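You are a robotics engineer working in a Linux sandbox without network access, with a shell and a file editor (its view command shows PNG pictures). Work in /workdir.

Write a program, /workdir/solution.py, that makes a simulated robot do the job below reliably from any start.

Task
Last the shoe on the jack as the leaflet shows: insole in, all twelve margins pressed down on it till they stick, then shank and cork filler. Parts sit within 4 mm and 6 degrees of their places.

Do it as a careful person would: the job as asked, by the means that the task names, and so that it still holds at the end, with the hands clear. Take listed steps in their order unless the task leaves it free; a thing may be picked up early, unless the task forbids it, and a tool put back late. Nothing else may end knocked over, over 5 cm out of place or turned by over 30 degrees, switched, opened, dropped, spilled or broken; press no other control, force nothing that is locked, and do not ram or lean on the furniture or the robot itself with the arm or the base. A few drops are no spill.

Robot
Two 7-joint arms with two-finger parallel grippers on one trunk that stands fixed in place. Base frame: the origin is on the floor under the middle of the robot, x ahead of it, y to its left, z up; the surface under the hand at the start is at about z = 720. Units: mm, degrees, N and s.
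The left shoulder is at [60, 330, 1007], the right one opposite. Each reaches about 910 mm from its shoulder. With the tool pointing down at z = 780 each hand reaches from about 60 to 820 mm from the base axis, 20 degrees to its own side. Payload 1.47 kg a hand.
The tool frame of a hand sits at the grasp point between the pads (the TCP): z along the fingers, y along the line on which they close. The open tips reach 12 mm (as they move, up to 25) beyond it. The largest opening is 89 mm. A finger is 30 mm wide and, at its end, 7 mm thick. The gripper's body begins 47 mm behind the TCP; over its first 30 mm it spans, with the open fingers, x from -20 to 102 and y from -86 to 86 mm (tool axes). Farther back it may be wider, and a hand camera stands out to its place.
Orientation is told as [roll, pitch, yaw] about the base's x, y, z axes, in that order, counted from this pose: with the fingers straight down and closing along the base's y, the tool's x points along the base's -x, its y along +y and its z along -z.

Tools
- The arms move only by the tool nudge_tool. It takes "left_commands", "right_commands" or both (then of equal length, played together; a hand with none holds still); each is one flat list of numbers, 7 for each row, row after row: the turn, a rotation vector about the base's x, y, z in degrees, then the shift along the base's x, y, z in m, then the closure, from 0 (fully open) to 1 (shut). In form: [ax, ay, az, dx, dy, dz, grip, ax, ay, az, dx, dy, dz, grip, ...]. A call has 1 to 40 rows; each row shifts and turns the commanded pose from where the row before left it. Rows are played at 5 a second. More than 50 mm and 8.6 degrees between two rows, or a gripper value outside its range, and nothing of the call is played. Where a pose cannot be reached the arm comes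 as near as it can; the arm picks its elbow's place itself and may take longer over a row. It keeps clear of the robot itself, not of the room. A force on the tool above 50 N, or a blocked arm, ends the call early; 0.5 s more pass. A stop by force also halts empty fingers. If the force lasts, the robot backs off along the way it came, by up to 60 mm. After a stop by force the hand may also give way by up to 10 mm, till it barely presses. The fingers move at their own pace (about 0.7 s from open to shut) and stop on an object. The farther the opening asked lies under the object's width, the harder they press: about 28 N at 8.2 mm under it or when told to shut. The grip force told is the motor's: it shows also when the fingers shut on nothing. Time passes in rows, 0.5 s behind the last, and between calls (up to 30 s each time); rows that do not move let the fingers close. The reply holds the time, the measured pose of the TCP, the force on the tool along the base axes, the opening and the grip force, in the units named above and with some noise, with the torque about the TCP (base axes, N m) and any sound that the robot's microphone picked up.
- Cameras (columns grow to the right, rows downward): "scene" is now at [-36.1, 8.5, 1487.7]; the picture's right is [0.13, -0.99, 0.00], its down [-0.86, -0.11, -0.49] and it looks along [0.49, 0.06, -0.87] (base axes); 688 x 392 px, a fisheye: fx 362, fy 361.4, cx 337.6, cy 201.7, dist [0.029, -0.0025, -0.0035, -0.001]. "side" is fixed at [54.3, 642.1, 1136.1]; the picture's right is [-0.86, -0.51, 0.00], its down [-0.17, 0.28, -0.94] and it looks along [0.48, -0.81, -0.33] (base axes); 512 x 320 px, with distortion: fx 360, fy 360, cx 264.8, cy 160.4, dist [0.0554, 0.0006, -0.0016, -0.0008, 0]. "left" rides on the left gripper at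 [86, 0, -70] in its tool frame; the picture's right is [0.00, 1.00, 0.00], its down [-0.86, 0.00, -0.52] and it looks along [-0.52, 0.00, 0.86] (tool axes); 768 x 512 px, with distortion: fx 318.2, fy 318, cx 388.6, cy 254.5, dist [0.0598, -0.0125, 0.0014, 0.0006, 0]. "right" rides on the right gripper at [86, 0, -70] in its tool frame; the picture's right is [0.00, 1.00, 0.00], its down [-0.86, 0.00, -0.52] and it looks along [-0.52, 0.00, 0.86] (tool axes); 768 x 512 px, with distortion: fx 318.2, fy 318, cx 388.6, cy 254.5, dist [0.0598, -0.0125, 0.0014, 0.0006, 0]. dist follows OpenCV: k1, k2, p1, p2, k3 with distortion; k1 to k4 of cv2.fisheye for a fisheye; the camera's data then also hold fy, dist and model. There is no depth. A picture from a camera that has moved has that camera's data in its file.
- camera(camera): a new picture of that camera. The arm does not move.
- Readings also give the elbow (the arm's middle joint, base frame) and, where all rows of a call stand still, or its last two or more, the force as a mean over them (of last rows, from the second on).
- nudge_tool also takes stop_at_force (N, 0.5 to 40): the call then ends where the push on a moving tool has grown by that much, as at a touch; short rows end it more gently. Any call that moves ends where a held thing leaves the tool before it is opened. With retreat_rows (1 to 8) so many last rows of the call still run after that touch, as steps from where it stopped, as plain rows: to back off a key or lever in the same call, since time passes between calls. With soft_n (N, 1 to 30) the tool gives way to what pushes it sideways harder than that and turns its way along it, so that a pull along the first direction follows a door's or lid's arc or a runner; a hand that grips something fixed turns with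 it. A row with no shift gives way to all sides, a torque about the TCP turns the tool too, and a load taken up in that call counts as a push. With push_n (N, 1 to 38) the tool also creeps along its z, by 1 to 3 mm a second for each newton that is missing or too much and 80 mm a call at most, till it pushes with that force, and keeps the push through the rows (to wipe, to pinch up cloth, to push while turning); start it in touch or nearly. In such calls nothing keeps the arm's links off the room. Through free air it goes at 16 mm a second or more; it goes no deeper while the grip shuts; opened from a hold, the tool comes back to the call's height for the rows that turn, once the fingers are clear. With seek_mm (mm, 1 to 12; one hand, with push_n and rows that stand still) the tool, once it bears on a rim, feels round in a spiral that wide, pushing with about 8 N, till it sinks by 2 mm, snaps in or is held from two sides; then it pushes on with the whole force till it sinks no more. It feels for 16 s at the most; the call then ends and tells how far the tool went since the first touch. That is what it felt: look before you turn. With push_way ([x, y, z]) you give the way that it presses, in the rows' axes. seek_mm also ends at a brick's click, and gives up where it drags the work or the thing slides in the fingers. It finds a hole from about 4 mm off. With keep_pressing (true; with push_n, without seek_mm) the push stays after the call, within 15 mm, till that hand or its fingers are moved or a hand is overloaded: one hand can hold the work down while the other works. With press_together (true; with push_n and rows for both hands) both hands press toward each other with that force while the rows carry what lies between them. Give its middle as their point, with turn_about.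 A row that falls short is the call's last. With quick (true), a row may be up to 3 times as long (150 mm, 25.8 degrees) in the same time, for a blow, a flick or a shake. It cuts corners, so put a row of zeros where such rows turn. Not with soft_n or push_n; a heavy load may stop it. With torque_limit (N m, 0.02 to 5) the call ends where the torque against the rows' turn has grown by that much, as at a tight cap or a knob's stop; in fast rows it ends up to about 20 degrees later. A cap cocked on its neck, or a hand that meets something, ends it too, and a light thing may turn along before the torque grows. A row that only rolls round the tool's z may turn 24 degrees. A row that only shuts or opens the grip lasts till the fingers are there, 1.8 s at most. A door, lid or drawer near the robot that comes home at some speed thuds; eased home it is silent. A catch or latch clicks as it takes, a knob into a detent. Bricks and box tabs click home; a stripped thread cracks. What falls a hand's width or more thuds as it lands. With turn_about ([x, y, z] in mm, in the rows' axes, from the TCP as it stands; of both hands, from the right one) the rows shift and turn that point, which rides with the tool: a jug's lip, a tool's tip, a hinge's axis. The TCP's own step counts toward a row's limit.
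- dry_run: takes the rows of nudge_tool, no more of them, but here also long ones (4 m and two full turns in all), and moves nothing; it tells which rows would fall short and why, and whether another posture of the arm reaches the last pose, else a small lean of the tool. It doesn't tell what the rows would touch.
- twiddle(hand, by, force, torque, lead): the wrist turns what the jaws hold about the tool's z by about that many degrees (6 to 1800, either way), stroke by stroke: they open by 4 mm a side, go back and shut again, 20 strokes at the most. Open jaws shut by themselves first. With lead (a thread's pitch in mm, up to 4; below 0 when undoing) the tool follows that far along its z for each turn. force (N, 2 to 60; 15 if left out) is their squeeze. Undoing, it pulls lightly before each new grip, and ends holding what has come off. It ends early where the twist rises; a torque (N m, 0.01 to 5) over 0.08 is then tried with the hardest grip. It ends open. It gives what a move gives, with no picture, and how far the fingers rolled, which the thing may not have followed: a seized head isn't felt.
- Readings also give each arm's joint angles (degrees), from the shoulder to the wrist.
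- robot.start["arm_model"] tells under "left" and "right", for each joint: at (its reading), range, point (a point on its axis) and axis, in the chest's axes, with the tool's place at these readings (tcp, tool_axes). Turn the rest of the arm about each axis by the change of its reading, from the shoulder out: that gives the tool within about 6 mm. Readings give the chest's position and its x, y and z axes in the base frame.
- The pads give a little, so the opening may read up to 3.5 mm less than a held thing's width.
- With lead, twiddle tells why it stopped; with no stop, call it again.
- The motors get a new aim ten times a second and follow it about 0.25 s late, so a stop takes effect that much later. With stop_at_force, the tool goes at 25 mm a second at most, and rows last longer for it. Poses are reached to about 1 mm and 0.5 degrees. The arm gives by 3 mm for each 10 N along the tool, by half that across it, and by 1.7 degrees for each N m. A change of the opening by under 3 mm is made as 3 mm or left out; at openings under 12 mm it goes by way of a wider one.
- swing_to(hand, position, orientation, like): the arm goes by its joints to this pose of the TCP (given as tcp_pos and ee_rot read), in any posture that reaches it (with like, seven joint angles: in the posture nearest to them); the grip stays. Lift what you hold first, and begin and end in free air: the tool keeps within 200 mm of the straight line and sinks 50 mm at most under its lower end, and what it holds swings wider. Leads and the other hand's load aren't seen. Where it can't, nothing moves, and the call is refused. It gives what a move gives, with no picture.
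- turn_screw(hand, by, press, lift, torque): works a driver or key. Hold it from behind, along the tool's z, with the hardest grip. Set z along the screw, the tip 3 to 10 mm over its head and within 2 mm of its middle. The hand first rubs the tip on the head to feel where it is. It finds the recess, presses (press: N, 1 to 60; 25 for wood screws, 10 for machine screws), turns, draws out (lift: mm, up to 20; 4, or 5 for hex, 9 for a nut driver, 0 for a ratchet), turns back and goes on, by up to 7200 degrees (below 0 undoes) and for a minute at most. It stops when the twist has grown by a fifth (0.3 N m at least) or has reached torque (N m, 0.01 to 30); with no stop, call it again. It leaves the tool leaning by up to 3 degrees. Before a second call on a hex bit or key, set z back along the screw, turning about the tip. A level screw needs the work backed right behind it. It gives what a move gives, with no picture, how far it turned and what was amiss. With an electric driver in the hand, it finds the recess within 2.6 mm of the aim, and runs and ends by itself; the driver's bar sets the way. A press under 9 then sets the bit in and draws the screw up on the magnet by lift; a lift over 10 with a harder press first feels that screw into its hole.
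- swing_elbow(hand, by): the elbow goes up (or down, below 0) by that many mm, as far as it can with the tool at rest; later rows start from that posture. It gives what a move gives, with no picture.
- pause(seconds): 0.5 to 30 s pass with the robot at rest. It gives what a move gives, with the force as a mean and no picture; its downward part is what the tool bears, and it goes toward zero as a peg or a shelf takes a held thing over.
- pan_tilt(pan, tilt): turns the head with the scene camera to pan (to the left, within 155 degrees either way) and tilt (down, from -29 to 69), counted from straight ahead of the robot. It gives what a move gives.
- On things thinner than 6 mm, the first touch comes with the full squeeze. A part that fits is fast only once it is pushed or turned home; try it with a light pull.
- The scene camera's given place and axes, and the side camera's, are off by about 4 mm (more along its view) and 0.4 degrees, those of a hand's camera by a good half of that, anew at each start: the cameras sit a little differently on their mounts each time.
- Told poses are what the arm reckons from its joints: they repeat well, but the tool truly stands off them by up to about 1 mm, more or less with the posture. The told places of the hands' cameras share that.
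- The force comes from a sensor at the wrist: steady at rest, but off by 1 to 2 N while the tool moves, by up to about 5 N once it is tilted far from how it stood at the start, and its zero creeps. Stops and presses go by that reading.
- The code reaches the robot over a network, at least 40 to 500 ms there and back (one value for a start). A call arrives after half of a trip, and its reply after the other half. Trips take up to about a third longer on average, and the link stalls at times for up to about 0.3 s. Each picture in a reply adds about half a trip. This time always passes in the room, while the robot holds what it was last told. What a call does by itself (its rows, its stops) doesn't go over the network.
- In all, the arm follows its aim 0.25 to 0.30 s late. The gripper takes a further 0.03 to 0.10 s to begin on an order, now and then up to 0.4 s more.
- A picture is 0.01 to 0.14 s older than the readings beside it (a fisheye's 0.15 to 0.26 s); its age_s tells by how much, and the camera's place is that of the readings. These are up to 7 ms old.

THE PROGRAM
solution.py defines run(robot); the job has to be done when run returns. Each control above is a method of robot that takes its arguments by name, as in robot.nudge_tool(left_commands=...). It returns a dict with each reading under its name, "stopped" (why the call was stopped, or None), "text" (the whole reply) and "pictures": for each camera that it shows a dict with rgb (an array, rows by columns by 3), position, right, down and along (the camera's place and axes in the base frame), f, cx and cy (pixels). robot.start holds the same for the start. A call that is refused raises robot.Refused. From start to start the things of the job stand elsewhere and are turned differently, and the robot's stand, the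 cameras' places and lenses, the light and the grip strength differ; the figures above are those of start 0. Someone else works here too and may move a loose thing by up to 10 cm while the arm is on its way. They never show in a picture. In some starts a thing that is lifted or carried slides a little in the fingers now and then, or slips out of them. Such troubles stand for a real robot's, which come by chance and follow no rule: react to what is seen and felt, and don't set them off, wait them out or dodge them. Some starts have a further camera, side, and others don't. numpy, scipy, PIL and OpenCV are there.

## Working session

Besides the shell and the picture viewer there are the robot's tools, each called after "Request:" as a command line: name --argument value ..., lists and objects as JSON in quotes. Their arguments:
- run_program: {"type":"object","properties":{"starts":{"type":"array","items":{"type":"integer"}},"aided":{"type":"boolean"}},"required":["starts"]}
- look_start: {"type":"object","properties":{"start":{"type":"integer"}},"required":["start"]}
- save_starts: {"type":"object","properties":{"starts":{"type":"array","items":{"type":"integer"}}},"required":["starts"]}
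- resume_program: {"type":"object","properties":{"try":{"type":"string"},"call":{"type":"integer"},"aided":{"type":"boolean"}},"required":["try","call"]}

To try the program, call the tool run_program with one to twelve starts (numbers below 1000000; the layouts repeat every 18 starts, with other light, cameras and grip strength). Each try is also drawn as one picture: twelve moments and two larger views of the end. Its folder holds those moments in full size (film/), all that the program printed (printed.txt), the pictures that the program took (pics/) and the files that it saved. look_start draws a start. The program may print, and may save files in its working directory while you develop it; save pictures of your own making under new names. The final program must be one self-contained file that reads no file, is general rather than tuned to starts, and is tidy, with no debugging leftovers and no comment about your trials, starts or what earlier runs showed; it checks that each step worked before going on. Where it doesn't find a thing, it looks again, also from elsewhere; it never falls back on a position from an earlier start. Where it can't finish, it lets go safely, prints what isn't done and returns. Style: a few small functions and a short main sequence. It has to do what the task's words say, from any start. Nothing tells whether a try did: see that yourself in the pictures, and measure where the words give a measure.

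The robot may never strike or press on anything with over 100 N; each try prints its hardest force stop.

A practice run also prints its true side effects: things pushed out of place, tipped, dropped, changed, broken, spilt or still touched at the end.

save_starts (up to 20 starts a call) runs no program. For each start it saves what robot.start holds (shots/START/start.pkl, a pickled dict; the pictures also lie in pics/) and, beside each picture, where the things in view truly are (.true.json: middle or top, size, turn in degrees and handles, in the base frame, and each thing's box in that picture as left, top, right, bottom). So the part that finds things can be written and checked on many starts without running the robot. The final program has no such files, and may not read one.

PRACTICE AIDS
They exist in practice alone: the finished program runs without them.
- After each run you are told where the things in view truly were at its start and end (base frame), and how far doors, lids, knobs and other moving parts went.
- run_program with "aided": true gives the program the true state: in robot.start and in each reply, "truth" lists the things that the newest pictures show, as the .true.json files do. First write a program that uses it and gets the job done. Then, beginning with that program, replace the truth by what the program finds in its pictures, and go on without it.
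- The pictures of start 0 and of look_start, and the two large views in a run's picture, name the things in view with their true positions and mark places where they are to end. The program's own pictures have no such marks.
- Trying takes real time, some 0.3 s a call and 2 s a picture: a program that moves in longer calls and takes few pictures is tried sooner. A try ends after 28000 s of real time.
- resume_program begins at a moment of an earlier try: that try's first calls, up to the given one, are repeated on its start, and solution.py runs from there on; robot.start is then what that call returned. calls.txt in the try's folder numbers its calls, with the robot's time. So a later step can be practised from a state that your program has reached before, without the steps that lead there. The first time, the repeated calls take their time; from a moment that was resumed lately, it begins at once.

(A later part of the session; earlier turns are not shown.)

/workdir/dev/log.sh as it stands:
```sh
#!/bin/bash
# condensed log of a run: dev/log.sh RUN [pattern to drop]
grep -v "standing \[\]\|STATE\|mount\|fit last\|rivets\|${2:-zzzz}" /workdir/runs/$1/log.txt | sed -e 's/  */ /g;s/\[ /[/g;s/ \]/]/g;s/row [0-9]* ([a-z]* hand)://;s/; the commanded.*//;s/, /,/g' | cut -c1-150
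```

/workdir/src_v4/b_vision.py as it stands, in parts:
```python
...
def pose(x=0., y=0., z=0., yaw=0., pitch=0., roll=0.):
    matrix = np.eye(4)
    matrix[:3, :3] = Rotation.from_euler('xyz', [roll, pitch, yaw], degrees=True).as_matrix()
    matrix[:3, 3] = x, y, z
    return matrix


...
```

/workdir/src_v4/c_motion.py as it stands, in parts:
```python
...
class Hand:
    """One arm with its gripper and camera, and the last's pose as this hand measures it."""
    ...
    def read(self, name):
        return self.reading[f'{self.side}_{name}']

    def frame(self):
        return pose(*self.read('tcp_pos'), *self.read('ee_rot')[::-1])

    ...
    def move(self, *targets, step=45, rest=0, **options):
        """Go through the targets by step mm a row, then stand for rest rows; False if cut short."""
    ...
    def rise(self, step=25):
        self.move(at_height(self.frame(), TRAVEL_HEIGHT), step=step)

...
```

Request:
run_program --starts '[1,6,9,12]' --aided true

```text
start 1: the program ran to its end; ended at 1039 s after 474 calls; force stops 0; side effects: none; picture: runs/037_start1/film.png
truly, at the start (base frame, mm): riveted insole board middle [428.0, 123.0, 754.0], turned 16.0 degrees; wooden shank middle [321.0, -200.0, 752.0], turned 16.0 degrees; cork filler middle [463.0, -161.0, 752.0], turned 16.0 degrees; jack shoe inner waist margin middle [393.0, 8.0, 848.0], turned to 102.0 degrees (shut 0.0, open 102.0); jack shoe inner quarter margin middle [329.0, 9.0, 847.0], turned to 102.0 degrees (shut 0.0, open 102.0); jack shoe inner ball margin middle [462.0, 22.0, 849.0], turned to 102.0 degrees (shut 0.0, open 102.0); jack shoe inner heel corner margin middle [284.0, 6.0, 847.0], turned to 102.0 degrees (shut 0.0, open 102.0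); jack shoe outer waist margin middle [393.0, -65.0, 847.0], turned to 102.0 degrees (shut 0.0, open 102.0); jack shoe outer quarter margin middle [328.0, -61.0, 846.0], turned to 102.0 degrees (shut 0.0, open 102.0); jack shoe heel back margin middle [266.0, -25.0, 847.0], turned to 102.0 degrees (shut 0.0, open 102.0); jack shoe inner toe margin middle [525.0, 14.0, 847.0], turned to 102.0 degrees (shut 0.0, open 102.0); jack shoe outer heel corner margin middle [284.0, -55.0, 847.0], turned to 102.0 degrees (shut 0.0, open 102.0); jack shoe outer ball margin middle [464.0, -74.0, 848.0], turned to 102.0 degrees (shut 0.0, open 102.0); jack shoe outer toe margin middle [525.0, -58.0, 847.0], turned to 102.0 degrees (shut 0.0, open 102.0); jack shoe toe tip margin middle [558.0, -22.0, 846.0], turned to 102.0 degrees (shut 0.0, open 102.0); insole rest middle [428.0, 123.0, 735.0], turned 16.0 degrees
truly, at the end (base frame, mm): riveted insole board middle [412.0, -25.0, 838.0], turned 0.0 degrees; wooden shank middle [376.0, -27.0, 839.0], turned 0.0 degrees; cork filler middle [484.0, -24.0, 839.0], turned 0.0 degrees; filler rest middle [400.0, -220.0, 735.0], turned 13.0 degrees; jack shoe outer quarter margin middle [329.0, -48.0, 839.0], turned to 0.5 degrees (shut 0.0, open 102.0); jack shoe outer waist margin middle [394.0, -52.0, 839.0], turned to 0.5 degrees (shut 0.0, open 102.0); jack shoe outer heel corner margin middle [291.0, -43.0, 839.0], turned to 0.5 degrees (shut 0.0, open 102.0); jack shoe outer ball margin middle [464.0, -59.0, 839.0], turned to 0.5 degrees (shut 0.0, open 102.0); insole rest middle [429.0, 160.0, 735.0], turned 15.0 degrees; jack shoe heel back margin middle [280.0, -25.0, 839.0], turned to 0.5 degrees (shut 0.0, open 102.0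); lasted black shoe middle [515.0, 590.0, 786.0], turned -90.0 degrees; jack shoe inner heel corner margin middle [291.0, -7.0, 839.0], turned to 0.5 degrees (shut 0.0, open 102.0); jack shoe inner quarter margin middle [328.0, -4.0, 839.0], turned to 0.5 degrees (shut 0.0, open 102.0); jack shoe inner waist margin middle [394.0, -7.0, 839.0], turned to 0.5 degrees (shut 0.0, open 102.0); jack shoe outer toe margin middle [520.0, -47.0, 839.0], turned to 0.5 degrees (shut 0.0, open 102.0); jack shoe inner ball margin middle [465.0, 7.0, 839.0], turned to 0.5 degrees (shut 0.0, open 102.0)
truly, parts that move: jack shoe inner waist margin turns from 0 (shut) to 102 (open) degrees: 102 at the start, -0 to 105 on the way, 0.5 at the end; jack shoe inner quarter margin turns from 0 (shut) to 102 (open) degrees: 102 at the start, -0 to 111.3 on the way, 0.5 at the end; jack shoe inner ball margin turns from 0 (shut) to 102 (open) degrees: 102 at the start, -0 to 102.3 on the way, 0.5 at the end; jack shoe inner heel corner margin turns from 0 (shut) to 102 (open) degrees: 102 at the start, -0 to 102 on the way, 0.5 at the end; jack shoe outer waist margin turns from 0 (shut) to 102 (open) degrees: 102 at the start, -0 to 102 on the way, 0.5 at the end; jack shoe outer quarter margin turns from 0 (shut) to 102 (open) degrees: 102 at the start, -0 to 102 on the way, 0.5 at the end; jack shoe heel back margin turns from 0 (shut) to 102 (open) degrees: 102 at the start, -0 to 102 on the way, 0.5 at the end; jack shoe inner toe margin turns from 0 (shut) to 102 (open) degrees: 102 at the start, -0 to 102 on the way, 0.5 at the end
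[]

start 6: the program ran to its end; ended at 1123 s after 579 calls; force stops 2, the hardest at 53 N; side effects: none; picture: runs/037_start6/film.png
truly, at the start (base frame, mm): riveted insole board middle [417.0, 139.0, 754.0], turned -27.0 degrees; wooden shank middle [350.0, -152.0, 752.0], turned 4.0 degrees; cork filler middle [496.0, -141.0, 752.0], turned 4.0 degrees; jack shoe inner ball margin middle [462.0, 22.0, 849.0], turned to 102.0 degrees (shut 0.0, open 102.0); jack shoe inner waist margin middle [393.0, 8.0, 848.0], turned to 102.0 degrees (shut 0.0, open 102.0); jack shoe inner toe margin middle [525.0, 14.0, 847.0], turned to 102.0 degrees (shut 0.0, open 102.0); jack shoe inner quarter margin middle [329.0, 9.0, 847.0], turned to 102.0 degrees (shut 0.0, open 102.0); jack shoe toe tip margin middle [558.0, -22.0, 846.0], turned to 102.0 degrees (shut 0.0, open 102.0); jack shoe outer ball margin middle [464.0, -74.0, 848.0], turned to 102.0 degrees (shut 0.0, open 102.0); jack shoe outer waist margin middle [393.0, -65.0, 847.0], turned to 102.0 degrees (shut 0.0, open 102.0); jack shoe outer toe margin middle [525.0, -58.0, 847.0], turned to 102.0 degrees (shut 0.0, open 102.0); jack shoe inner heel corner margin middle [284.0, 6.0, 847.0], turned to 102.0 degrees (shut 0.0, open 102.0); jack shoe outer quarter margin middle [328.0, -61.0, 846.0], turned to 102.0 degrees (shut 0.0, open 102.0); jack shoe heel back margin middle [266.0, -25.0, 847.0], turned to 102.0 degrees (shut 0.0, open 102.0); jack shoe outer heel corner margin middle [284.0, -55.0, 847.0], turned to 102.0 degrees (shut 0.0, open 102.0); insole rest middle [418.0, 139.0, 735.0], turned -27.0 degrees
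truly, at the end (base frame, mm): riveted insole board middle [413.0, -25.0, 838.0], turned 0.0 degrees; wooden shank middle [376.0, -27.0, 839.0], turned -1.0 degrees; cork filler middle [284.0, -122.0, 722.0], turned -3.0 degrees; jack shoe outer quarter margin middle [329.0, -48.0, 839.0], turned to 0.5 degrees (shut 0.0, open 102.0); filler rest middle [292.0, -172.0, 735.0], turned -4.0 degrees; jack shoe outer waist margin middle [394.0, -52.0, 839.0], turned to 0.5 degrees (shut 0.0, open 102.0); jack shoe outer heel corner margin middle [291.0, -43.0, 839.0], turned to 0.5 degrees (shut 0.0, open 102.0); jack shoe outer ball margin middle [464.0, -59.0, 839.0], turned to 0.5 degrees (shut 0.0, open 102.0); jack shoe heel back margin middle [280.0, -25.0, 839.0], turned to 0.5 degrees (shut 0.0, open 102.0); insole rest middle [418.0, 140.0, 735.0], turned -27.0 degrees; lasted black shoe middle [515.0, 590.0, 786.0], turned -90.0 degrees; jack shoe inner heel corner margin middle [291.0, -7.0, 839.0], turned to 0.5 degrees (shut 0.0, open 102.0); jack shoe inner quarter margin middle [328.0, -4.0, 839.0], turned to 0.5 degrees (shut 0.0, open 102.0); jack shoe inner waist margin middle [394.0, -7.0, 839.0], turned to 0.5 degrees (shut 0.0, open 102.0); jack shoe outer toe margin middle [520.0, -47.0, 839.0], turned to 0.5 degrees (shut 0.0, open 102.0); jack shoe inner ball margin middle [465.0, 7.0, 839.0], turned to 0.5 degrees (shut 0.0, open 102.0)
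truly, parts that move: jack shoe inner ball margin turns from 0 (shut) to 102 (open) degrees: 102 at the start, -0 to 102 on the way, 0.5 at the end; jack shoe inner waist margin turns from 0 (shut) to 102 (open) degrees: 102 at the start, -0 to 107.9 on the way, 0.5 at the end; jack shoe inner toe margin turns from 0 (shut) to 102 (open) degrees: 102 at the start, -0 to 102 on the way, 0.5 at the end; jack shoe inner quarter margin turns from 0 (shut) to 102 (open) degrees: 102 at the start, -0 to 102 on the way, 0.5 at the end; jack shoe toe tip margin turns from 0 (shut) to 102 (open) degrees: 102 at the start, -0 to 102 on the way, 0.5 at the end; jack shoe outer ball margin turns from 0 (shut) to 102 (open) degrees: 102 at the start, -0 to 102 on the way, 0.5 at the end; jack shoe outer waist margin turns from 0 (shut) to 102 (open) degrees: 102 at the start, -0 to 104.8 on the way, 0.5 at the end; jack shoe outer toe margin turns from 0 (shut) to 102 (open) degrees: 102 at the start, -0 to 102 on the way, 0.5 at the end
['Not done: cork filler (the cork filler could not be picked up)\n']

start 9: the program ran to its end; ended at 995 s after 526 calls; force stops 0; side effects: none; picture: runs/037_start9/film.png
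truly, at the start (base frame, mm): riveted insole board middle [591.0, 155.0, 754.0], turned -25.0 degrees; wooden shank middle [511.0, -79.0, 752.0], turned -33.0 degrees; cork filler middle [635.0, -160.0, 752.0], turned -33.0 degrees; jack shoe inner quarter margin middle [479.0, 60.0, 847.0], turned to 102.0 degrees (shut 0.0, open 102.0); jack shoe inner heel corner margin middle [434.0, 56.0, 847.0], turned to 102.0 degrees (shut 0.0, open 102.0); jack shoe inner waist margin middle [543.0, 58.0, 848.0], turned to 102.0 degrees (shut 0.0, open 102.0); jack shoe heel back margin middle [416.0, 25.0, 847.0], turned to 102.0 degrees (shut 0.0, open 102.0); jack shoe inner ball margin middle [612.0, 72.0, 849.0], turned to 102.0 degrees (shut 0.0, open 102.0); jack shoe outer heel corner margin middle [434.0, -5.0, 847.0], turned to 102.0 degrees (shut 0.0, open 102.0); jack shoe outer quarter margin middle [478.0, -11.0, 846.0], turned to 102.0 degrees (shut 0.0, open 102.0); jack shoe outer waist margin middle [543.0, -15.0, 847.0], turned to 102.0 degrees (shut 0.0, open 102.0); jack shoe inner toe margin middle [675.0, 64.0, 847.0], turned to 102.0 degrees (shut 0.0, open 102.0); jack shoe outer ball margin middle [614.0, -24.0, 848.0], turned to 102.0 degrees (shut 0.0, open 102.0); insole rest middle [591.0, 156.0, 735.0], turned -25.0 degrees; jack shoe outer toe margin middle [675.0, -8.0, 847.0], turned to 102.0 degrees (shut 0.0, open 102.0); jack shoe toe tip margin middle [708.0, 28.0, 846.0], turned to 102.0 degrees (shut 0.0, open 102.0)
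truly, at the end (base frame, mm): riveted insole board middle [564.0, 25.0, 843.0], turned 1.0 degrees; wooden shank middle [511.0, -79.0, 752.0], turned -33.0 degrees; cork filler middle [635.0, -160.0, 752.0], turned -33.0 degrees; jack shoe inner heel corner margin middle [434.0, 56.0, 847.0], turned to 102.0 degrees (shut 0.0, open 102.0); jack shoe inner quarter margin middle [479.0, 58.0, 847.0], turned to 95.1 degrees (shut 0.0, open 102.0); jack shoe heel back margin middle [416.0, 25.0, 847.0], turned to 102.0 degrees (shut 0.0, open 102.0); jack shoe outer heel corner margin middle [434.0, -5.0, 847.0], turned to 102.0 degrees (shut 0.0, open 102.0); jack shoe outer quarter margin middle [478.0, -11.0, 846.0], turned to 102.0 degrees (shut 0.0, open 102.0); jack shoe inner waist margin middle [544.0, 43.0, 839.0], turned to 0.3 degrees (shut 0.0, open 102.0); insole rest middle [604.0, 229.0, 735.0], turned -18.0 degrees; jack shoe inner ball margin middle [612.0, 73.0, 849.0], turned to 103.2 degrees (shut 0.0, open 102.0); jack shoe outer waist margin middle [542.0, -16.0, 846.0], turned to 110.2 degrees (shut 0.0, open 102.0)
truly, parts that move: jack shoe inner quarter margin turns from 0 (shut) to 102 (open) degrees: 102 at the start, 91.2 to 102 on the way, 95.1 at the end; jack shoe inner heel corner margin turns from 0 (shut) to 102 (open) degrees: 102 at the start, 102 to 102 on the way, 102 at the end; jack shoe inner waist margin turns from 0 (shut) to 102 (open) degrees: 102 at the start, -0 to 102.5 on the way, 0.3 at the end; jack shoe heel back margin turns from 0 (shut) to 102 (open) degrees: 102 at the start, 102 to 102 on the way, 102 at the end; jack shoe inner ball margin turns from 0 (shut) to 102 (open) degrees: 102 at the start, 102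 to 103.2 on the way, 103.2 at the end; jack shoe outer heel corner margin turns from 0 (shut) to 102 (open) degrees: 102 at the start, 102 to 102 on the way, 102 at the end; jack shoe outer quarter margin turns from 0 (shut) to 102 (open) degrees: 102 at the start, 102 to 102 on the way, 102 at the end; jack shoe outer waist margin turns from 0 (shut) to 102 (open) degrees: 102 at the start, 102 to 111.4 on the way, 110.2 at the end
['Not done: insole, margins, shank, cork filler (the insole is not in its place)\n']

start 12: the program ran to its end; ended at 774 s after 472 calls; force stops 0; side effects: none; picture: runs/037_start12/film.png
truly, at the start (base frame, mm): riveted insole board middle [586.0, 17.0, 754.0], turned -38.0 degrees; wooden shank middle [361.0, -118.0, 752.0], turned -22.0 degrees; cork filler middle [497.0, -174.0, 752.0], turned -22.0 degrees; jack shoe inner heel corner margin middle [488.0, 15.0, 847.0], turned to 102.0 degrees (shut 0.0, open 102.0); jack shoe heel back margin middle [453.0, 6.0, 847.0], turned to 102.0 degrees (shut 0.0, open 102.0); jack shoe outer heel corner margin middle [445.0, -28.0, 847.0], turned to 102.0 degrees (shut 0.0, open 102.0); jack shoe inner quarter margin middle [522.0, -14.0, 847.0], turned to 102.0 degrees (shut 0.0, open 102.0); jack shoe outer quarter margin middle [472.0, -63.0, 846.0], turned to 102.0 degrees (shut 0.0, open 102.0); jack shoe inner waist margin middle [566.0, -61.0, 848.0], turned to 102.0 degrees (shut 0.0, open 102.0); jack shoe outer waist margin middle [515.0, -111.0, 847.0], turned to 102.0 degrees (shut 0.0, open 102.0); jack shoe inner ball margin middle [625.0, -99.0, 849.0], turned to 102.0 degrees (shut 0.0, open 102.0); insole rest middle [586.0, 18.0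, 735.0], turned -38.0 degrees; jack shoe outer ball margin middle [559.0, -168.0, 848.0], turned to 102.0 degrees (shut 0.0, open 102.0); jack shoe outer toe margin middle [613.0, -201.0, 847.0], turned to 102.0 degrees (shut 0.0, open 102.0); filler rest middle [435.0, -148.0, 735.0], turned -22.0 degrees; jack shoe inner toe margin middle [664.0, -149.0, 847.0], turned to 102.0 degrees (shut 0.0, open 102.0)
truly, at the end (base frame, mm): riveted insole board middle [556.0, -98.0, 838.0], turned -45.0 degrees; wooden shank middle [528.0, -72.0, 839.0], turned -45.0 degrees; cork filler middle [528.0, -143.0, 733.0], turned -21.0 degrees; jack shoe outer ball margin middle [569.0, -158.0, 839.0], turned to 0.5 degrees (shut 0.0, open 102.0); jack shoe outer waist margin middle [525.0, -103.0, 839.0], turned to 0.5 degrees (shut 0.0, open 102.0); filler rest middle [407.0, -164.0, 735.0], turned -18.0 degrees; jack shoe outer toe margin middle [617.0, -189.0, 839.0], turned to 0.5 degrees (shut 0.0, open 102.0); jack shoe outer quarter margin middle [481.0, -55.0, 839.0], turned to 0.5 degrees (shut 0.0, open 102.0); jack shoe outer heel corner margin middle [458.0, -24.0, 839.0], turned to 0.5 degrees (shut 0.0, open 102.0); jack shoe inner waist margin middle [557.0, -72.0, 839.0], turned to 0.5 degrees (shut 0.0, open 102.0); jack shoe toe tip margin middle [653.0, -189.0, 839.0], turned to 0.5 degrees (shut 0.0, open 102.0); jack shoe heel back margin middle [463.0, -3.0, 839.0], turned to 0.5 degrees (shut 0.0, open 102.0); jack shoe inner ball margin middle [617.0, -112.0, 839.0], turned to 0.5 degrees (shut 0.0, open 102.0); jack shoe inner quarter margin middle [512.0, -22.0, 839.0], turned to 0.5 degrees (shut 0.0, open 102.0); jack shoe inner toe margin middle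 [652.0, -154.0, 839.0], turned to 0.5 degrees (shut 0.0, open 102.0); jack shoe inner heel corner margin middle [483.0, 2.0, 839.0], turned to 0.5 degrees (shut 0.0, open 102.0)
truly, parts that move: jack shoe inner heel corner margin turns from 0 (shut) to 102 (open) degrees: 102 at the start, -0 to 102 on the way, 0.5 at the end; jack shoe heel back margin turns from 0 (shut) to 102 (open) degrees: 102 at the start, -0 to 102 on the way, 0.5 at the end; jack shoe outer heel corner margin turns from 0 (shut) to 102 (open) degrees: 102 at the start, -0 to 102 on the way, 0.5 at the end; jack shoe inner quarter margin turns from 0 (shut) to 102 (open) degrees: 102 at the start, -0 to 102 on the way, 0.5 at the end; jack shoe outer quarter margin turns from 0 (shut) to 102 (open) degrees: 102 at the start, -0 to 102 on the way, 0.5 at the end; jack shoe inner waist margin turns from 0 (shut) to 102 (open) degrees: 102 at the start, -0 to 108.6 on the way, 0.5 at the end; jack shoe outer waist margin turns from 0 (shut) to 102 (open) degrees: 102 at the start, -0 to 107.9 on the way, 0.5 at the end; jack shoe inner ball margin turns from 0 (shut) to 102 (open) degrees: 102 at the start, -0 to 102 on the way, 0.5 at the end
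['Not done: cork filler (a part lies too near the jack)\n']
```

```bash
cd /workdir; bash dev/log.sh 037_start9 "refit\| fit " | head -70
```

```text
34 recognise insole up [589.5 155. 752.3 -24.6 0.2 0.2] shares 0.95 0.47 2 true [591.0,155.0,754.0] yaw -25.0 tilt 0
35 plan left -26 0 shift None at [27.6 130.3 -24.6] clear 37.8 
43 took insole w 55.6 [26. 5.5 -11.7 3.2 -0.4 -0.1]
48 DROP insole at [15.2 67.2 51.7]
54 recognise insole up [610.3 88.4 773.4 -4. -12.4 -67.8] shares 0.72 0.60 18 true [606.0,91.0,777.0] yaw -4.0 tilt 70
55 plan left -110 0 shift [-55. 5.] at [48.5 63.7 -4.] clear -24.4 
 58 t 88.0 left [574.1,97.4,813.0] [-30.1,0.1,0.0] F [0.4,0.1,0.0] w 0.0  touch 
59 rub [574.3 97.3 790.6 -0. 0. -30.] 3 [-55. 5. 0. 0. 0. 0.]
65 recognise insole up [605.8 89.4 774.9 -1.5 -14.4 -65.5] shares 0.91 0.59 10 true [607.0,91.0,776.0] yaw -1.0 tilt 67
66 plan left -110 0 shift [-55. 5.] at [43.9 64.7 -1.4] clear -28.0 
 69 t 110.0 left [569.9,96.7,812.1] [-30.0,-0.3,0.2] F [0.2,-0.3,0.2] w 0.0  touch 
70 rub [569.9 96.8 790.9 -0. 0. -30.] 3 [-55. 5. 0. 0. 0. 0.]
76 recognise insole up [606.3 89.2 775.5 -0.4 -14. -65.8] shares 0.91 0.60 10 true [607.0,90.0,776.0] yaw 0.0 tilt 67
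77 plan left -110 0 shift [-55. 5.] at [44.5 64.6 -0.4] clear -30.2 
 81 t 135.2 left [571.3,100.5,804.0] [-40.3,-0.6,-0.4] F [0.2,0.1,0.0] w 0.0  touch 
 82 t 137.8 left [571.9,100.9,800.3] [-40.3,-0.7,-0.3] F [0.4,1.9,2.6] w 0.0 
 83 t 142.6 left [515.8,106.3,775.8] [-40.2,-0.6,-0.4] F [0.3,-0.1,0.1] w 0.0 
84 rub [571.4 100.2 790.1 -0.3 -0.2 -40.] 3 [-55. 5. 0. 0. 0. 0.]
90 recognise insole up [606. 87. 776.5 3.2 -13.9 -66.5] shares 0.90 0.51 10 true [607.0,88.0,776.0] yaw 3.0 tilt 68
91 plan left -110 0 shift [-55. -0.] at [44.2 62.4 3.2] clear -27.5 
 95 t 168.3 left [563.3,95.7,803.8] [-40.1,2.3,2.3] F [0.5,0.1,0.0] w 0.0  touch 
 96 t 170.9 left [563.8,95.3,800.4] [-40.1,2.2,2.4] F [0.7,1.8,2.6] w 0.0 
 97 t 175.7 left [507.9,94.8,776.6] [-40.1,2.3,2.3] F [0.3,0.1,0.0] w 0.0 
98 rub [563.1 95.5 791.5 2.4 2.1 -40.] 3 [-55. 0. 0. 0. 0. 0.]
104 recognise insole up [606.1 85.6 775.6 5.3 -14.2 -66.6] shares 0.90 0.51 18 true [607.0,87.0,777.0] yaw 6.0 tilt 68
106 plan NONE [44.3 60.9 -58.4 5.4 -14.2 -66.6]
 110 t 216.2 left [589.8,154.4,766.4] [-0.1,0.3,-20.2] F [0.4,0.1,0.2] w 0.0  touch 
 111 t 218.8 left [589.7,154.4,766.3] [0.0,0.1,-20.1] F [-3.7,2.3,8.0] w 0.0 
 112 t 222.8 left [591.8,195.3,766.2] [-0.3,0.0,-20.3] F [-0.7,-1.7,9.2] w 0.0 
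113 rub [589.5 155. 765. -20. 0. 0.] 8 [0. 44. 0. 0. 0. 0.]
119 recognise insole up [615.4 94.6 745.2 11.9 -1.1 13.4] shares 1.00 0.45 2 true [617.0,94.0,746.0] yaw 12.0 tilt 13
120 plan left -110 0 shift [-5. 55.] at [53.5 69.9 11.9] clear -28.4 
 124 t 247.5 left [566.7,94.8,768.4] [-39.4,7.3,9.2] F [0.4,-0.2,0.5] w 0.0  touch 
 125 t 250.0 left [567.0,94.6,767.9] [-39.4,7.2,9.1] F [-0.1,0.0,3.2] w 0.0 
 126 t 254.8 left [561.0,149.7,764.5] [-39.5,7.5,9.1] F [0.5,-0.4,3.4] w 0.0 
127 rub [566.5 95.5 769.9 9.1 7.6 -39.4] 3 [-5. 55. 0. 0. 0. 0.]
133 recognise insole up [603. 115.4 743.7 -21.9 -6.3 13.6] shares 0.96 0.42 2 true [604.0,115.0,744.0] yaw -22.0 tilt 15
134 plan left -110 0 shift [-35. -0.] at [41.2 90.8 -21.9] clear 26.6 
 138 t 276.4 left [569.3,129.5,766.9] [-0.1,0.0,0.0] F [0.2,0.2,0.3] w 0.0  touch 
 139 t 279.0 left [569.6,129.3,766.4] [-0.1,-0.1,0.0] F [-0.7,0.7,3.1] w 0.0 
 140 t 282.4 left [535.0,129.5,759.6] [-0.1,-0.1,0.0] F [-0.7,0.6,2.6] w 0.0 
141 rub [568.9 129.2 764.6 -0. 0. 0.] 3 [-35. 0. 0. 0. 0. 0.]
147 recognise insole up [603.5 114.7 742.7 -22. -6.7 13.4] shares 0.99 0.43 2 true [604.0,114.0,744.0] yaw -22.0 tilt 15
148 plan left -110 0 shift [-35. -0.] at [41.7 90. -22.] clear 26.2 
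 152 t 302.9 left [569.5,128.5,766.7] [0.0,0.3,0.0] F [0.0,0.2,0.7] w 0.0  touch 
 153 t 305.5 left [569.8,128.2,766.3] [0.0,0.3,0.0] F [-0.7,0.7,2.8] w 0.0 
 154 t 308.9 left [534.4,128.2,759.2] [0.0,0.2,0.1] F [-0.8,1.0,3.6] w 0.0 
155 rub [569.4 128.4 763.4 -0. 0. 0.] 3 [-35. 0. 0. 0. 0. 0.]
161 recognise insole up [601.5 114.6 747.4 -22.6 -5.7 15.3] shares 0.92 0.50 2 true [604.0,114.0,744.0] yaw -22.0 tilt 15
162 plan left -110 0 shift [-35. -0.] at [39.7 89.9 -22.6] clear 27.0 
 166 t 330.2 left [567.4,128.6,766.3] [0.0,0.0,-0.1] F [-0.1,0.1,0.7] w 0.0  touch 
 167 t 332.8 left [567.9,128.4,765.7] [0.1,-0.1,-0.1] F [-1.3,0.9,4.0] w 0.0 
 168 t 336.2 left [532.5,128.9,759.2] [0.1,-0.1,-0.1] F [0.6,0.5,2.0] w 0.0 
169 rub [567.5 128.8 768.8 -0. 0. 0.] 3 [-35. 0. 0. 0. 0. 0.]
175 recognise insole up [602.4 114.2 743. -22.5 -6.4 13.3] shares 0.97 0.45 2 true [603.0,114.0,744.0] yaw -22.0 tilt 15
176 plan left -110 0 shift [-35. -0.] at [40.5 89.5 -22.4] clear 26.5 
 180 t 356.8 left [568.8,128.3,766.6] [0.0,-0.3,-0.1] F [0.1,0.0,0.3] w 0.0  touch 
 181 t 359.4 left [569.1,128.1,766.1] [0.0,-0.4,0.0] F [-0.7,0.6,2.7] w 0.0 
 182 t 362.8 left [534.4,127.9,759.2] [-0.1,-0.4,-0.1] F [0.6,-0.6,2.3] w 0.0 
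183 rub [568.4 128.2 763.9 -0. 0. 0.] 3 [-35. 0. 0. 0. 0. 0.]
189 recognise insole up [601.8 113.8 744.9 -22.7 -6.2 14.1] shares 0.97 0.50 2 true [603.0,114.0,744.0] yaw -22.0 tilt 14
190 plan left -110 0 shift [-35. -0.] at [40. 89.1 -22.6] clear 26.6 
 194 t 384.2 left [567.9,127.7,766.2] [-0.1,0.0,0.0] F [-0.1,0.0,0.5] w 0.0  touch 
 195 t 386.8 left [567.5,127.6,765.7] [-0.1,-0.1,0.0] F [-0.8,0.8,4.1] w 0.0 
 196 t 390.2 left [532.5,127.4,759.0] [-0.1,0.1,0.0] F [-1.2,0.5,1.9] w 0.0 
197 rub [567.9 128. 765.9 -0. 0. 0.] 3 [-35. 0. 0. 0. 0. 0.]
203 recognise insole up [602.1 113.4 745.6 -22.8 -5.9 14.3] shares 0.94 0.45 2 true [603.0,113.0,744.0] yaw -22.0 tilt 14
204 plan left -110 0 shift [-35. -0.] at [40.3 88.8 -22.7] clear 26.3 
 208 t 411.5 left [569.0,128.2,766.7] [-0.2,-0.3,0.0] F [0.1,-0.1,0.3] w 0.0  touch 
 209 t 414.1 left [569.1,128.1,765.9] [-0.1,-0.4,0.0] F [-1.2,0.9,3.9] w 0.0 
```

```bash
cd /workdir && bash dev/log.sh 037_start6 "refit\| fit " | awk '/DROP cork/{f=1} f' | head -75; echo; bash dev/log.sh 037_start12 "refit\| fit " | awk '/DROP cork/{f=1} f' | head -50
```

```text
263 DROP cork filler at [89.9 -123.5 42.4]
269 recognise cork filler up [498.1 -151.1 755.9 5. 0.9 -3.1] shares 0.99 0.71 2 true [498.0,-152.0,752.0] yaw 4.0 tilt 0
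270 plan right -7 0 shift None at [85.1 -125.6 5.1] clear 10.2 
278 took cork filler w 47.4 [8.4 -0.5 -11.1 -2.4 0.5 -0.]
283 DROP cork filler at [82.6 -80.3 43.]
289 recognise cork filler up [491.7 -104.4 743.3 37.2 20. -26.1] shares 0.99 0.93 2 true [491.0,-106.0,741.0] yaw 37.0 tilt 33
290 plan right -7 180 shift [-60. -0.] at [78.7 -78.9 37.3] clear -34.6 
 294 t 466.4 right [503.3,-106.1,767.4] [28.5,-9.7,17.3] F [-0.3,-0.4,-0.3] w 0.0  touch 
 295 t 469.1 right [503.3,-106.2,767.2] [28.6,-9.8,17.3] F [-0.9,-0.2,4.8] w 0.0 
 296 t 474.3 right [442.1,-106.7,748.4] [28.5,-9.8,17.3] F [-0.5,-0.8,2.1] w 0.0 
297 rub [503.3 -106.8 770.8 17.5 -9.9 28.5] 3 [-60. 0.1 0. 0. 0. 0.]
303 recognise cork filler up [482.8 -105.7 739.2 17.9 8.5 -35.1] shares 0.99 0.84 2 true [482.0,-107.0,737.0] yaw 18.0 tilt 39
304 plan right -7 0 shift [-55. 10.] at [69.8 -80.2 18.] clear -37.0 
 308 t 499.1 right [494.7,-113.0,764.5] [38.7,-11.4,13.8] F [0.1,-0.4,-0.4] w 0.0  touch 
 309 t 501.8 right [494.7,-112.5,764.1] [38.8,-11.5,13.8] F [0.2,0.8,3.7] w 0.0 
 310 t 506.6 right [439.3,-103.7,747.8] [38.7,-11.4,13.8] F [-0.2,-0.6,-0.5] w 0.0 
311 rub [494.8 -113.2 765.6 13.9 -11.5 38.6] 3 [-55. 10.1 0. 0. 0. 0.]
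317 recognise cork filler up [477.7 -102.3 739.3 18. 8.2 -31.2] shares 0.99 0.86 2 true [477.0,-103.0,736.0] yaw 18.0 tilt 34
318 plan right -7 0 shift [-55. 10.] at [64.6 -76.8 18.1] clear -40.0 
 322 t 530.1 right [477.5,-112.6,764.5] [39.6,0.0,0.2] F [-0.1,-0.8,-0.6] w 0.0  touch 
 323 t 532.8 right [477.3,-112.7,753.4] [39.2,-0.1,0.2] F [-0.7,-1.0,3.6] w 0.0 
 324 t 537.6 right [421.9,-103.5,745.6] [39.6,-0.3,-0.1] F [-0.6,-1.2,2.1] w 0.0 
325 rub [477.7 -113.1 762.9 -0.1 -0. 40.] 3 [-55. 10.1 0. 0. 0. 0.]
331 recognise cork filler up [473.4 -98.2 726.9 3.6 1.5 -7.6] shares 0.93 0.78 2 true [473.0,-99.0,722.0] yaw 3.0 tilt 0
332 plan right -7 0 shift [-60. -0.] at [60.3 -72.7 3.7] clear -40.0 
 336 t 561.6 right [481.7,-108.4,755.1] [39.8,-2.2,2.9] F [0.1,-0.4,-0.4] w 0.0  touch 
 337 t 564.2 right [481.7,-107.9,754.0] [39.8,-2.4,3.0] F [0.5,1.4,2.2] w 0.0 
 338 t 569.5 right [421.2,-108.8,746.3] [39.7,-2.2,3.0] F [2.9,-0.5,3.5] w 0.0 
339 rub [481.1 -108.5 750.8 2.7 -2.3 39.9] 3 [-60. 0.1 0. 0. 0. 0.]
345 recognise cork filler up [470.4 -95.5 725.6 0.9 1.3 -3.8] shares 0.89 0.81 18 true [470.0,-96.0,722.0] yaw 0.0 tilt 0
346 plan right -7 0 shift [-60. -0.] at [57.3 -70. 1.] clear -37.2 
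 351 t 605.4 right [473.8,-105.4,747.1] [39.9,-0.7,0.9] F [0.2,-0.5,-0.5] w 0.0  touch 
 352 t 608.0 right [473.6,-105.0,746.3] [39.9,-0.8,1.0] F [0.6,1.5,2.2] w 0.0 
 353 t 613.1 right [414.0,-106.0,746.1] [39.8,-0.7,1.0] F [2.1,-0.7,3.9] w 0.0 
354 rub [472.9 -106.2 749.3 0.7 -0.7 40.] 3 [-60. 0.1 0. 0. 0. 0.]
360 recognise cork filler up [469.1 -93.4 725.9 -1.9 1.1 -3.7] shares 0.96 0.76 2 true [469.0,-94.0,722.0] yaw -2.0 tilt 0
361 plan right -7 0 shift [-60. -0.] at [56. -67.9 -1.8] clear -37.4 
 366 t 638.5 right [465.0,-103.6,745.8] [39.8,1.1,-1.3] F [0.3,-0.9,0.2] w 0.0  touch 
 367 t 641.2 right [464.9,-104.0,745.6] [40.0,0.9,-1.3] F [-0.2,-0.8,2.6] w 0.0 
 368 t 646.2 right [404.7,-104.2,745.9] [39.7,0.9,-1.2] F [2.5,-0.3,3.3] w 0.0 
369 rub [464.8 -104. 749.6 -1.5 1.2 40.] 3 [-60. 0.1 0. 0. 0. 0.]
375 recognise cork filler up [446.9 -92.8 724.8 -2.1 -0.9 -6.8] shares 0.95 0.75 2 true [446.0,-94.0,722.0] yaw -2.0 tilt 0
376 plan right -7 0 shift [-60. -0.] at [33.8 -67.3 -2.] clear -36.7 
 381 t 671.6 right [442.5,-102.3,746.1] [40.1,1.3,-1.8] F [0.2,-0.8,-0.1] w 0.0  touch 
 382 t 674.2 right [442.5,-102.2,745.9] [40.0,1.2,-1.8] F [0.0,-1.1,2.6] w 0.0 
 383 t 679.2 right [388.3,-103.8,746.1] [39.8,0.9,-0.6] F [13.5,-1.8,2.8] w 0.0 
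384 rub [442.2 -103.4 748.5 -1.6 1.3 40.] 3 [-60. 0.1 0. 0. 0. 0.]
390 recognise cork filler up [444.7 -92.5 724.2 -2. -0.4 -6.2] shares 0.96 0.75 2 true [444.0,-93.0,722.0] yaw -2.0 tilt 0
391 plan right -7 0 shift [-60. -0.] at [31.6 -67.1 -1.9] clear -36.7 
 396 t 704.6 right [440.4,-103.1,746.0] [40.1,1.1,-1.5] F [0.3,-0.6,-0.2] w 0.0  touch 
 397 t 707.3 right [440.4,-103.0,745.9] [40.1,1.0,-1.5] F [-0.2,-1.0,2.1] w 0.0 
 398 t 712.3 right [387.2,-105.8,745.9] [39.7,0.7,-0.1] F [15.8,-3.0,3.7] w 0.0 
399 rub [440.3 -103.1 747.9 -1.5 1.2 40.] 3 [-60. 0.1 0. 0. 0. 0.]
405 recognise cork filler up [437. -93.8 725.2 -1.5 -0.4 -6.3] shares 0.95 0.74 2 true [436.0,-95.0,722.0] yaw -2.0 tilt 0
406 plan right -7 0 shift [-60. -0.] at [23.9 -68.4 -1.4] clear -34.1 
 411 t 738.6 right [433.6,-104.0,745.8] [39.9,0.7,-1.1] F [0.0,-0.7,-0.3] w 0.0  touch 
 412 t 741.2 right [433.6,-104.0,745.8] [39.8,0.7,-1.1] F [-0.2,-0.9,2.3] w 0.0 
 413 t 746.2 right [384.5,-107.0,745.9] [39.8,0.2,1.0] F [23.2,-3.0,2.5] w 0.0 
414 rub [433.7 -104.4 748.9 -1.2 0.9 40.] 3 [-60. 0.1 0. 0. 0. 0.]
420 recognise cork filler up [431.7 -93.1 723.7 -1.6 0.1 -4.2] shares 0.91 0.73 2 true [431.0,-94.0,722.0] yaw -2.0 tilt 0
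421 plan right -7 0 shift [-60. -0.] at [18.7 -67.7 -1.5] clear -33.5 
 426 t 771.9 right [428.1,-103.8,746.2] [40.1,0.8,-1.2] F [0.2,-1.1,-0.5] w 0.0  touch 
 427 t 774.5 right [428.2,-103.7,745.9] [39.9,0.7,-1.3] F [-0.4,-0.8,2.3] w 0.0 
 428 t 779.8 right [383.8,-106.8,745.8] [39.8,-0.2,0.9] F [33.3,-1.9,4.0] w 0.0 
429 rub [428.2 -103.7 747.4 -1.2 1. 40.] 3 [-60. 0.1 0. 0. 0. 0.]
435 recognise cork filler up [431.8 -93.2 724.2 -1.4 0.1 -5.] shares 0.91 0.75 2 true [431.0,-94.0,722.0] yaw -2.0 tilt 0
436 plan right -7 0 shift [-60. -0.] at [18.7 -67.7 -1.3] clear -33.4 
 441 t 805.3 right [429.1,-103.6,745.8] [39.8,0.8,-1.3] F [0.2,-0.5,0.1] w 0.0  touch 
 442 t 808.0 right [429.2,-103.6,745.7] [39.8,0.7,-1.3] F [-0.1,-1.0,2.5] w 0.0 
 443 t 813.2 right [385.4,-106.8,745.8] [39.7,-0.1,0.2] F [30.3,-0.2,5.4] w 0.0 
444 rub [428.6 -103.8 747.9 -1.1 0.9 40.] 3 [-60. 0.1 0. 0. 0. 0.]
450 recognise cork filler up [424.2 -93.5 725.6 -1.2 -0.2 -6.7] shares 0.90 0.68 2 true [424.0,-94.0,722.0] yaw -2.0 tilt 0
451 plan right -7 0 shift [-60. -0.] at [11.1 -68.1 -1.1] clear -31.3 
 456 t 838.7 right [421.3,-104.3,745.8] [39.8,0.6,-1.0] F [0.0,-0.9,0.0] w 0.0  touch 
 457 t 841.3 right [421.4,-104.3,745.7] [39.6,0.5,-1.1] F [-0.9,-1.6,4.1] w 0.0 

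414 DROP cork filler at [21.8 -85. 44.2]
420 recognise cork filler up [506.3 -171. 754.2 -21.2 0.4 -1.6] shares 1.00 0.81 2 true [507.0,-171.0,752.0] yaw -22.0 tilt 0
421 plan right -7 0 shift [0. -25.] at [16.5 -86.5 23.8] clear -13.5 
 425 t 693.2 right [425.0,-155.6,766.6] [0.1,0.0,-21.2] F [0.1,0.2,0.0] w 0.0  touch 
 426 t 695.8 right [425.0,-155.6,766.6] [0.1,0.0,-21.2] F [-3.0,-1.7,8.0] w 0.0 
 427 t 698.6 right [411.0,-170.7,766.4] [0.7,-0.3,-21.2] F [3.5,3.4,7.1] w 0.0 
428 rub [424.7 -155.9 765. -21.2 0. 0.] 8 [-17.7 -17.7 -0. 0. 0. 0.]
434 recognise cork filler up [493.6 -181.5 753.2 -19. 0.7 -1.2] shares 1.00 0.82 2 true [494.0,-181.0,752.0] yaw -19.0 tilt 0
435 plan right -7 0 shift [-5. -5.] at [14.9 -102.9 26.] clear 3.6 
 439 t 719.3 right [411.7,-170.2,766.7] [0.3,-0.2,-21.0] F [0.2,0.2,0.1] w 0.0  touch 
 440 t 721.9 right [411.7,-170.2,766.6] [0.2,-0.1,-21.0] F [-2.6,-1.6,7.9] w 0.0 
 441 t 723.5 right [406.5,-168.4,766.7] [0.2,-0.1,-21.1] F [-0.6,-1.2,10.1] w 0.0 
442 rub [410.6 -170. 765. -21.2 0. 0.] 8 [-7.1 0. -0. 0. 0. 0.]
448 recognise cork filler up [488.3 -179.7 753.3 -18.8 0.9 -1.5] shares 1.00 0.81 2 true [488.0,-179.0,752.0] yaw -19.0 tilt 0
449 plan right -7 0 shift None at [9.9 -105.3 26.2] clear 7.2 
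 454 t 742.5 right [483.0,-176.3,772.3] [0.0,-0.1,-16.6] F [0.3,0.0,0.1] w 54.0  touch 
457 took cork filler w 47.5 [7.7 0.5 -20.6 -1. 0.6 -1.2]
 459 t 750.6 right [505.5,-169.8,897.7] [0.2,-0.1,-21.7] F [0.0,0.2,-0.3] w 59.2 ['heard: thud']
462 DROP cork filler at [23.1 -84.2 43.4]
468 recognise cork filler DOWN [526.6 -144.3 734.2 -21.4 -8.7 14.2] shares 0.72 0.77 18 true [528.0,-143.0,733.0] yaw -21.0 tilt 159
469 plan right -7 0 shift [-55. -15.] at [11.9 -53.3 23.6] clear -35.2 
Not done: cork filler (a part lies too near the jack)
END t773 r(0.1,-0.9 z838 y0 t0) w(-1.1,0.1 z839 y0 t0) c(-60.7,-52.2 z733 y24 t159) up []
```

```bash
cd /workdir && cp solution.py /tmp/sol_keep.py && cat src/a_head.py src/b_vision.py src/c_motion.py > solution.py && cat >> solution.py <<'E'

def run(robot):
    h=Hand(robot,'right');h.opening=0
    print(h.read('tcp_pos'),h.read('wrist_force'))
    h.move(pose(-60)@h.frame(),step=3,rest=2,push_n=3,push_way=[0,0,-1],stop_at_force=12)
    print(h.reading['text'])
    h.rise()
E
ls runs/037_start9/pics | grep png | sed -n '1,22p' | tr '\n' ' '
```

```text
000_left.png 000_right.png 000_scene.png 000_side.png 006_scene.png 010_right.png 013_right.png 016_right.png 022_left.png 026_left.png 029_left.png 033_scene.png 036_left.png 040_left.png 045_left.png 051_left.png 061_left.png 064_left.png 074_left.png 078_left.png 088_left.png 092_left.png 
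```

Request:
resume_program --try "037_start6" --call 427

```text
start 6: the program ran to its end; ended at 779 s after 2 calls; force stops 0; side effects: none; picture: runs/038_start6/film.png
truly, at the start (base frame, mm): riveted insole board middle [417.0, 139.0, 754.0], turned -27.0 degrees; wooden shank middle [350.0, -152.0, 752.0], turned 4.0 degrees; cork filler middle [496.0, -141.0, 752.0], turned 4.0 degrees; jack shoe inner ball margin middle [462.0, 22.0, 849.0], turned to 102.0 degrees (shut 0.0, open 102.0); jack shoe inner waist margin middle [393.0, 8.0, 848.0], turned to 102.0 degrees (shut 0.0, open 102.0); jack shoe inner toe margin middle [525.0, 14.0, 847.0], turned to 102.0 degrees (shut 0.0, open 102.0); jack shoe inner quarter margin middle [329.0, 9.0, 847.0], turned to 102.0 degrees (shut 0.0, open 102.0); jack shoe toe tip margin middle [558.0, -22.0, 846.0], turned to 102.0 degrees (shut 0.0, open 102.0); jack shoe outer ball margin middle [464.0, -74.0, 848.0], turned to 102.0 degrees (shut 0.0, open 102.0); jack shoe outer waist margin middle [393.0, -65.0, 847.0], turned to 102.0 degrees (shut 0.0, open 102.0); jack shoe outer toe margin middle [525.0, -58.0, 847.0], turned to 102.0 degrees (shut 0.0, open 102.0); jack shoe inner heel corner margin middle [284.0, 6.0, 847.0], turned to 102.0 degrees (shut 0.0, open 102.0); jack shoe outer quarter margin middle [328.0, -61.0, 846.0], turned to 102.0 degrees (shut 0.0, open 102.0); jack shoe heel back margin middle [266.0, -25.0, 847.0], turned to 102.0 degrees (shut 0.0, open 102.0); jack shoe outer heel corner margin middle [284.0, -55.0, 847.0], turned to 102.0 degrees (shut 0.0, open 102.0); insole rest middle [418.0, 139.0, 735.0], turned -27.0 degrees
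truly, at the end (base frame, mm): riveted insole board middle [413.0, -25.0, 838.0], turned 0.0 degrees; wooden shank middle [376.0, -27.0, 839.0], turned -1.0 degrees; cork filler middle [432.0, -94.0, 722.0], turned -2.0 degrees; jack shoe outer waist margin middle [394.0, -52.0, 839.0], turned to 0.5 degrees (shut 0.0, open 102.0); jack shoe outer ball margin middle [464.0, -59.0, 839.0], turned to 0.5 degrees (shut 0.0, open 102.0); jack shoe outer quarter margin middle [329.0, -48.0, 839.0], turned to 0.5 degrees (shut 0.0, open 102.0); jack shoe inner waist margin middle [394.0, -7.0, 839.0], turned to 0.5 degrees (shut 0.0, open 102.0); jack shoe inner quarter margin middle [328.0, -4.0, 839.0], turned to 0.5 degrees (shut 0.0, open 102.0); jack shoe inner ball margin middle [465.0, 7.0, 839.0], turned to 0.5 degrees (shut 0.0, open 102.0); jack shoe outer heel corner margin middle [291.0, -43.0, 839.0], turned to 0.5 degrees (shut 0.0, open 102.0); jack shoe outer toe margin middle [520.0, -47.0, 839.0], turned to 0.5 degrees (shut 0.0, open 102.0); jack shoe heel back margin middle [280.0, -25.0, 839.0], turned to 0.5 degrees (shut 0.0, open 102.0); jack shoe inner heel corner margin middle [291.0, -7.0, 839.0], turned to 0.5 degrees (shut 0.0, open 102.0); jack shoe inner toe margin middle [520.0, 2.0, 839.0], turned to 0.5 degrees (shut 0.0, open 102.0); jack shoe toe tip margin middle [546.0, -22.0, 839.0], turned to 0.5 degrees (shut 0.0, open 102.0); filler rest middle [290.0, -161.0, 735.0], turned 1.0 degrees
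truly, parts that move: jack shoe inner ball margin turns from 0 (shut) to 102 (open) degrees: 102 at the start, -0 to 102 on the way, 0.5 at the end; jack shoe inner waist margin turns from 0 (shut) to 102 (open) degrees: 102 at the start, -0 to 107.9 on the way, 0.5 at the end; jack shoe inner toe margin turns from 0 (shut) to 102 (open) degrees: 102 at the start, -0 to 102 on the way, 0.5 at the end; jack shoe inner quarter margin turns from 0 (shut) to 102 (open) degrees: 102 at the start, -0 to 102 on the way, 0.5 at the end; jack shoe toe tip margin turns from 0 (shut) to 102 (open) degrees: 102 at the start, -0 to 102 on the way, 0.5 at the end; jack shoe outer ball margin turns from 0 (shut) to 102 (open) degrees: 102 at the start, -0 to 102 on the way, 0.5 at the end; jack shoe outer waist margin turns from 0 (shut) to 102 (open) degrees: 102 at the start, -0 to 104.8 on the way, 0.5 at the end; jack shoe outer toe margin turns from 0 (shut) to 102 (open) degrees: 102 at the start, -0 to 102 on the way, 0.5 at the end
[428.1, -103.6, 745.9] [-0.4, -0.8, 2.3]
t: 777.0
left_tcp_pos: [329.7, 350.1, 1059.9]
left_ee_rot: [0.3, 0.0, -0.1]
left_wrist_force: [-0.1, -0.1, -0.6]
left_moment: [0.0, 0.0, -0.02]
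left_gripper_width: 88.3
left_finger_force: 0.0
left_joint angles: [43.7, -50.8, -29.8, 135.4, -22.9, 91.3, -157.0]
left_elbow: [-64.9, 486.0, 1227.8]
right_tcp_pos: [404.2, -104.7, 745.9]
right_ee_rot: [39.7, 0.7, -0.9]
right_wrist_force: [-0.4, -1.0, 1.3]
right_moment: [0.07, 0.0, 0.0]
right_gripper_width: 0.0
right_finger_force: 22.8
right_joint angles: [112.9, -72.5, -115.6, 143.8, -76.7, 24.0, -121.9]
right_elbow: [215.0, -574.9, 1073.0]
right joints allow a turn about the tool's z of: [360.0, -50.0]
chest position: [-0.0, -0.0, 1006.9]
chest axes: [[1.0, 0.0, 0.0001], [0.0, 1.0, 0.0], [-0.0001, 0.0, 1.0]]
head pan, tilt: [-9.5, 61.8]
stopped in row 10 (right hand): the force on the tool changed by as much as was asked; the commanded pose now lies on the row's line, as far along as the tool got
```

```bash
cd /workdir; python3 -c "
from PIL import Image
ims=[Image.open(f'runs/037_start9/pics/{n}_left.png') for n in ('061','074','088')]
import glob
fs=sorted(glob.glob('runs/037_start9/pics/*_left.png'));print([f[-12:-9] for f in fs][:40])
ims=[Image.open(f) for f in (fs[8],fs[10],fs[16],fs[18])]
W=Image.new('RGB',(768*2,1024))
for i,im in enumerate(ims): W.paste(im,((i%2)*768,(i//2)*512))
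W.resize((1152,768)).save('/tmp/a.png')"
```

```text
['000', '022', '026', '029', '036', '040', '045', '051', '061', '064', '074', '078', '088', '092', '106', '109', '123', '126', '141', '144', '157', '160', '172', '175', '188', '191', '203', '206', '219', '222', '234', '237', '249', '252', '264', '267', '279', '282', '294', '297']
```

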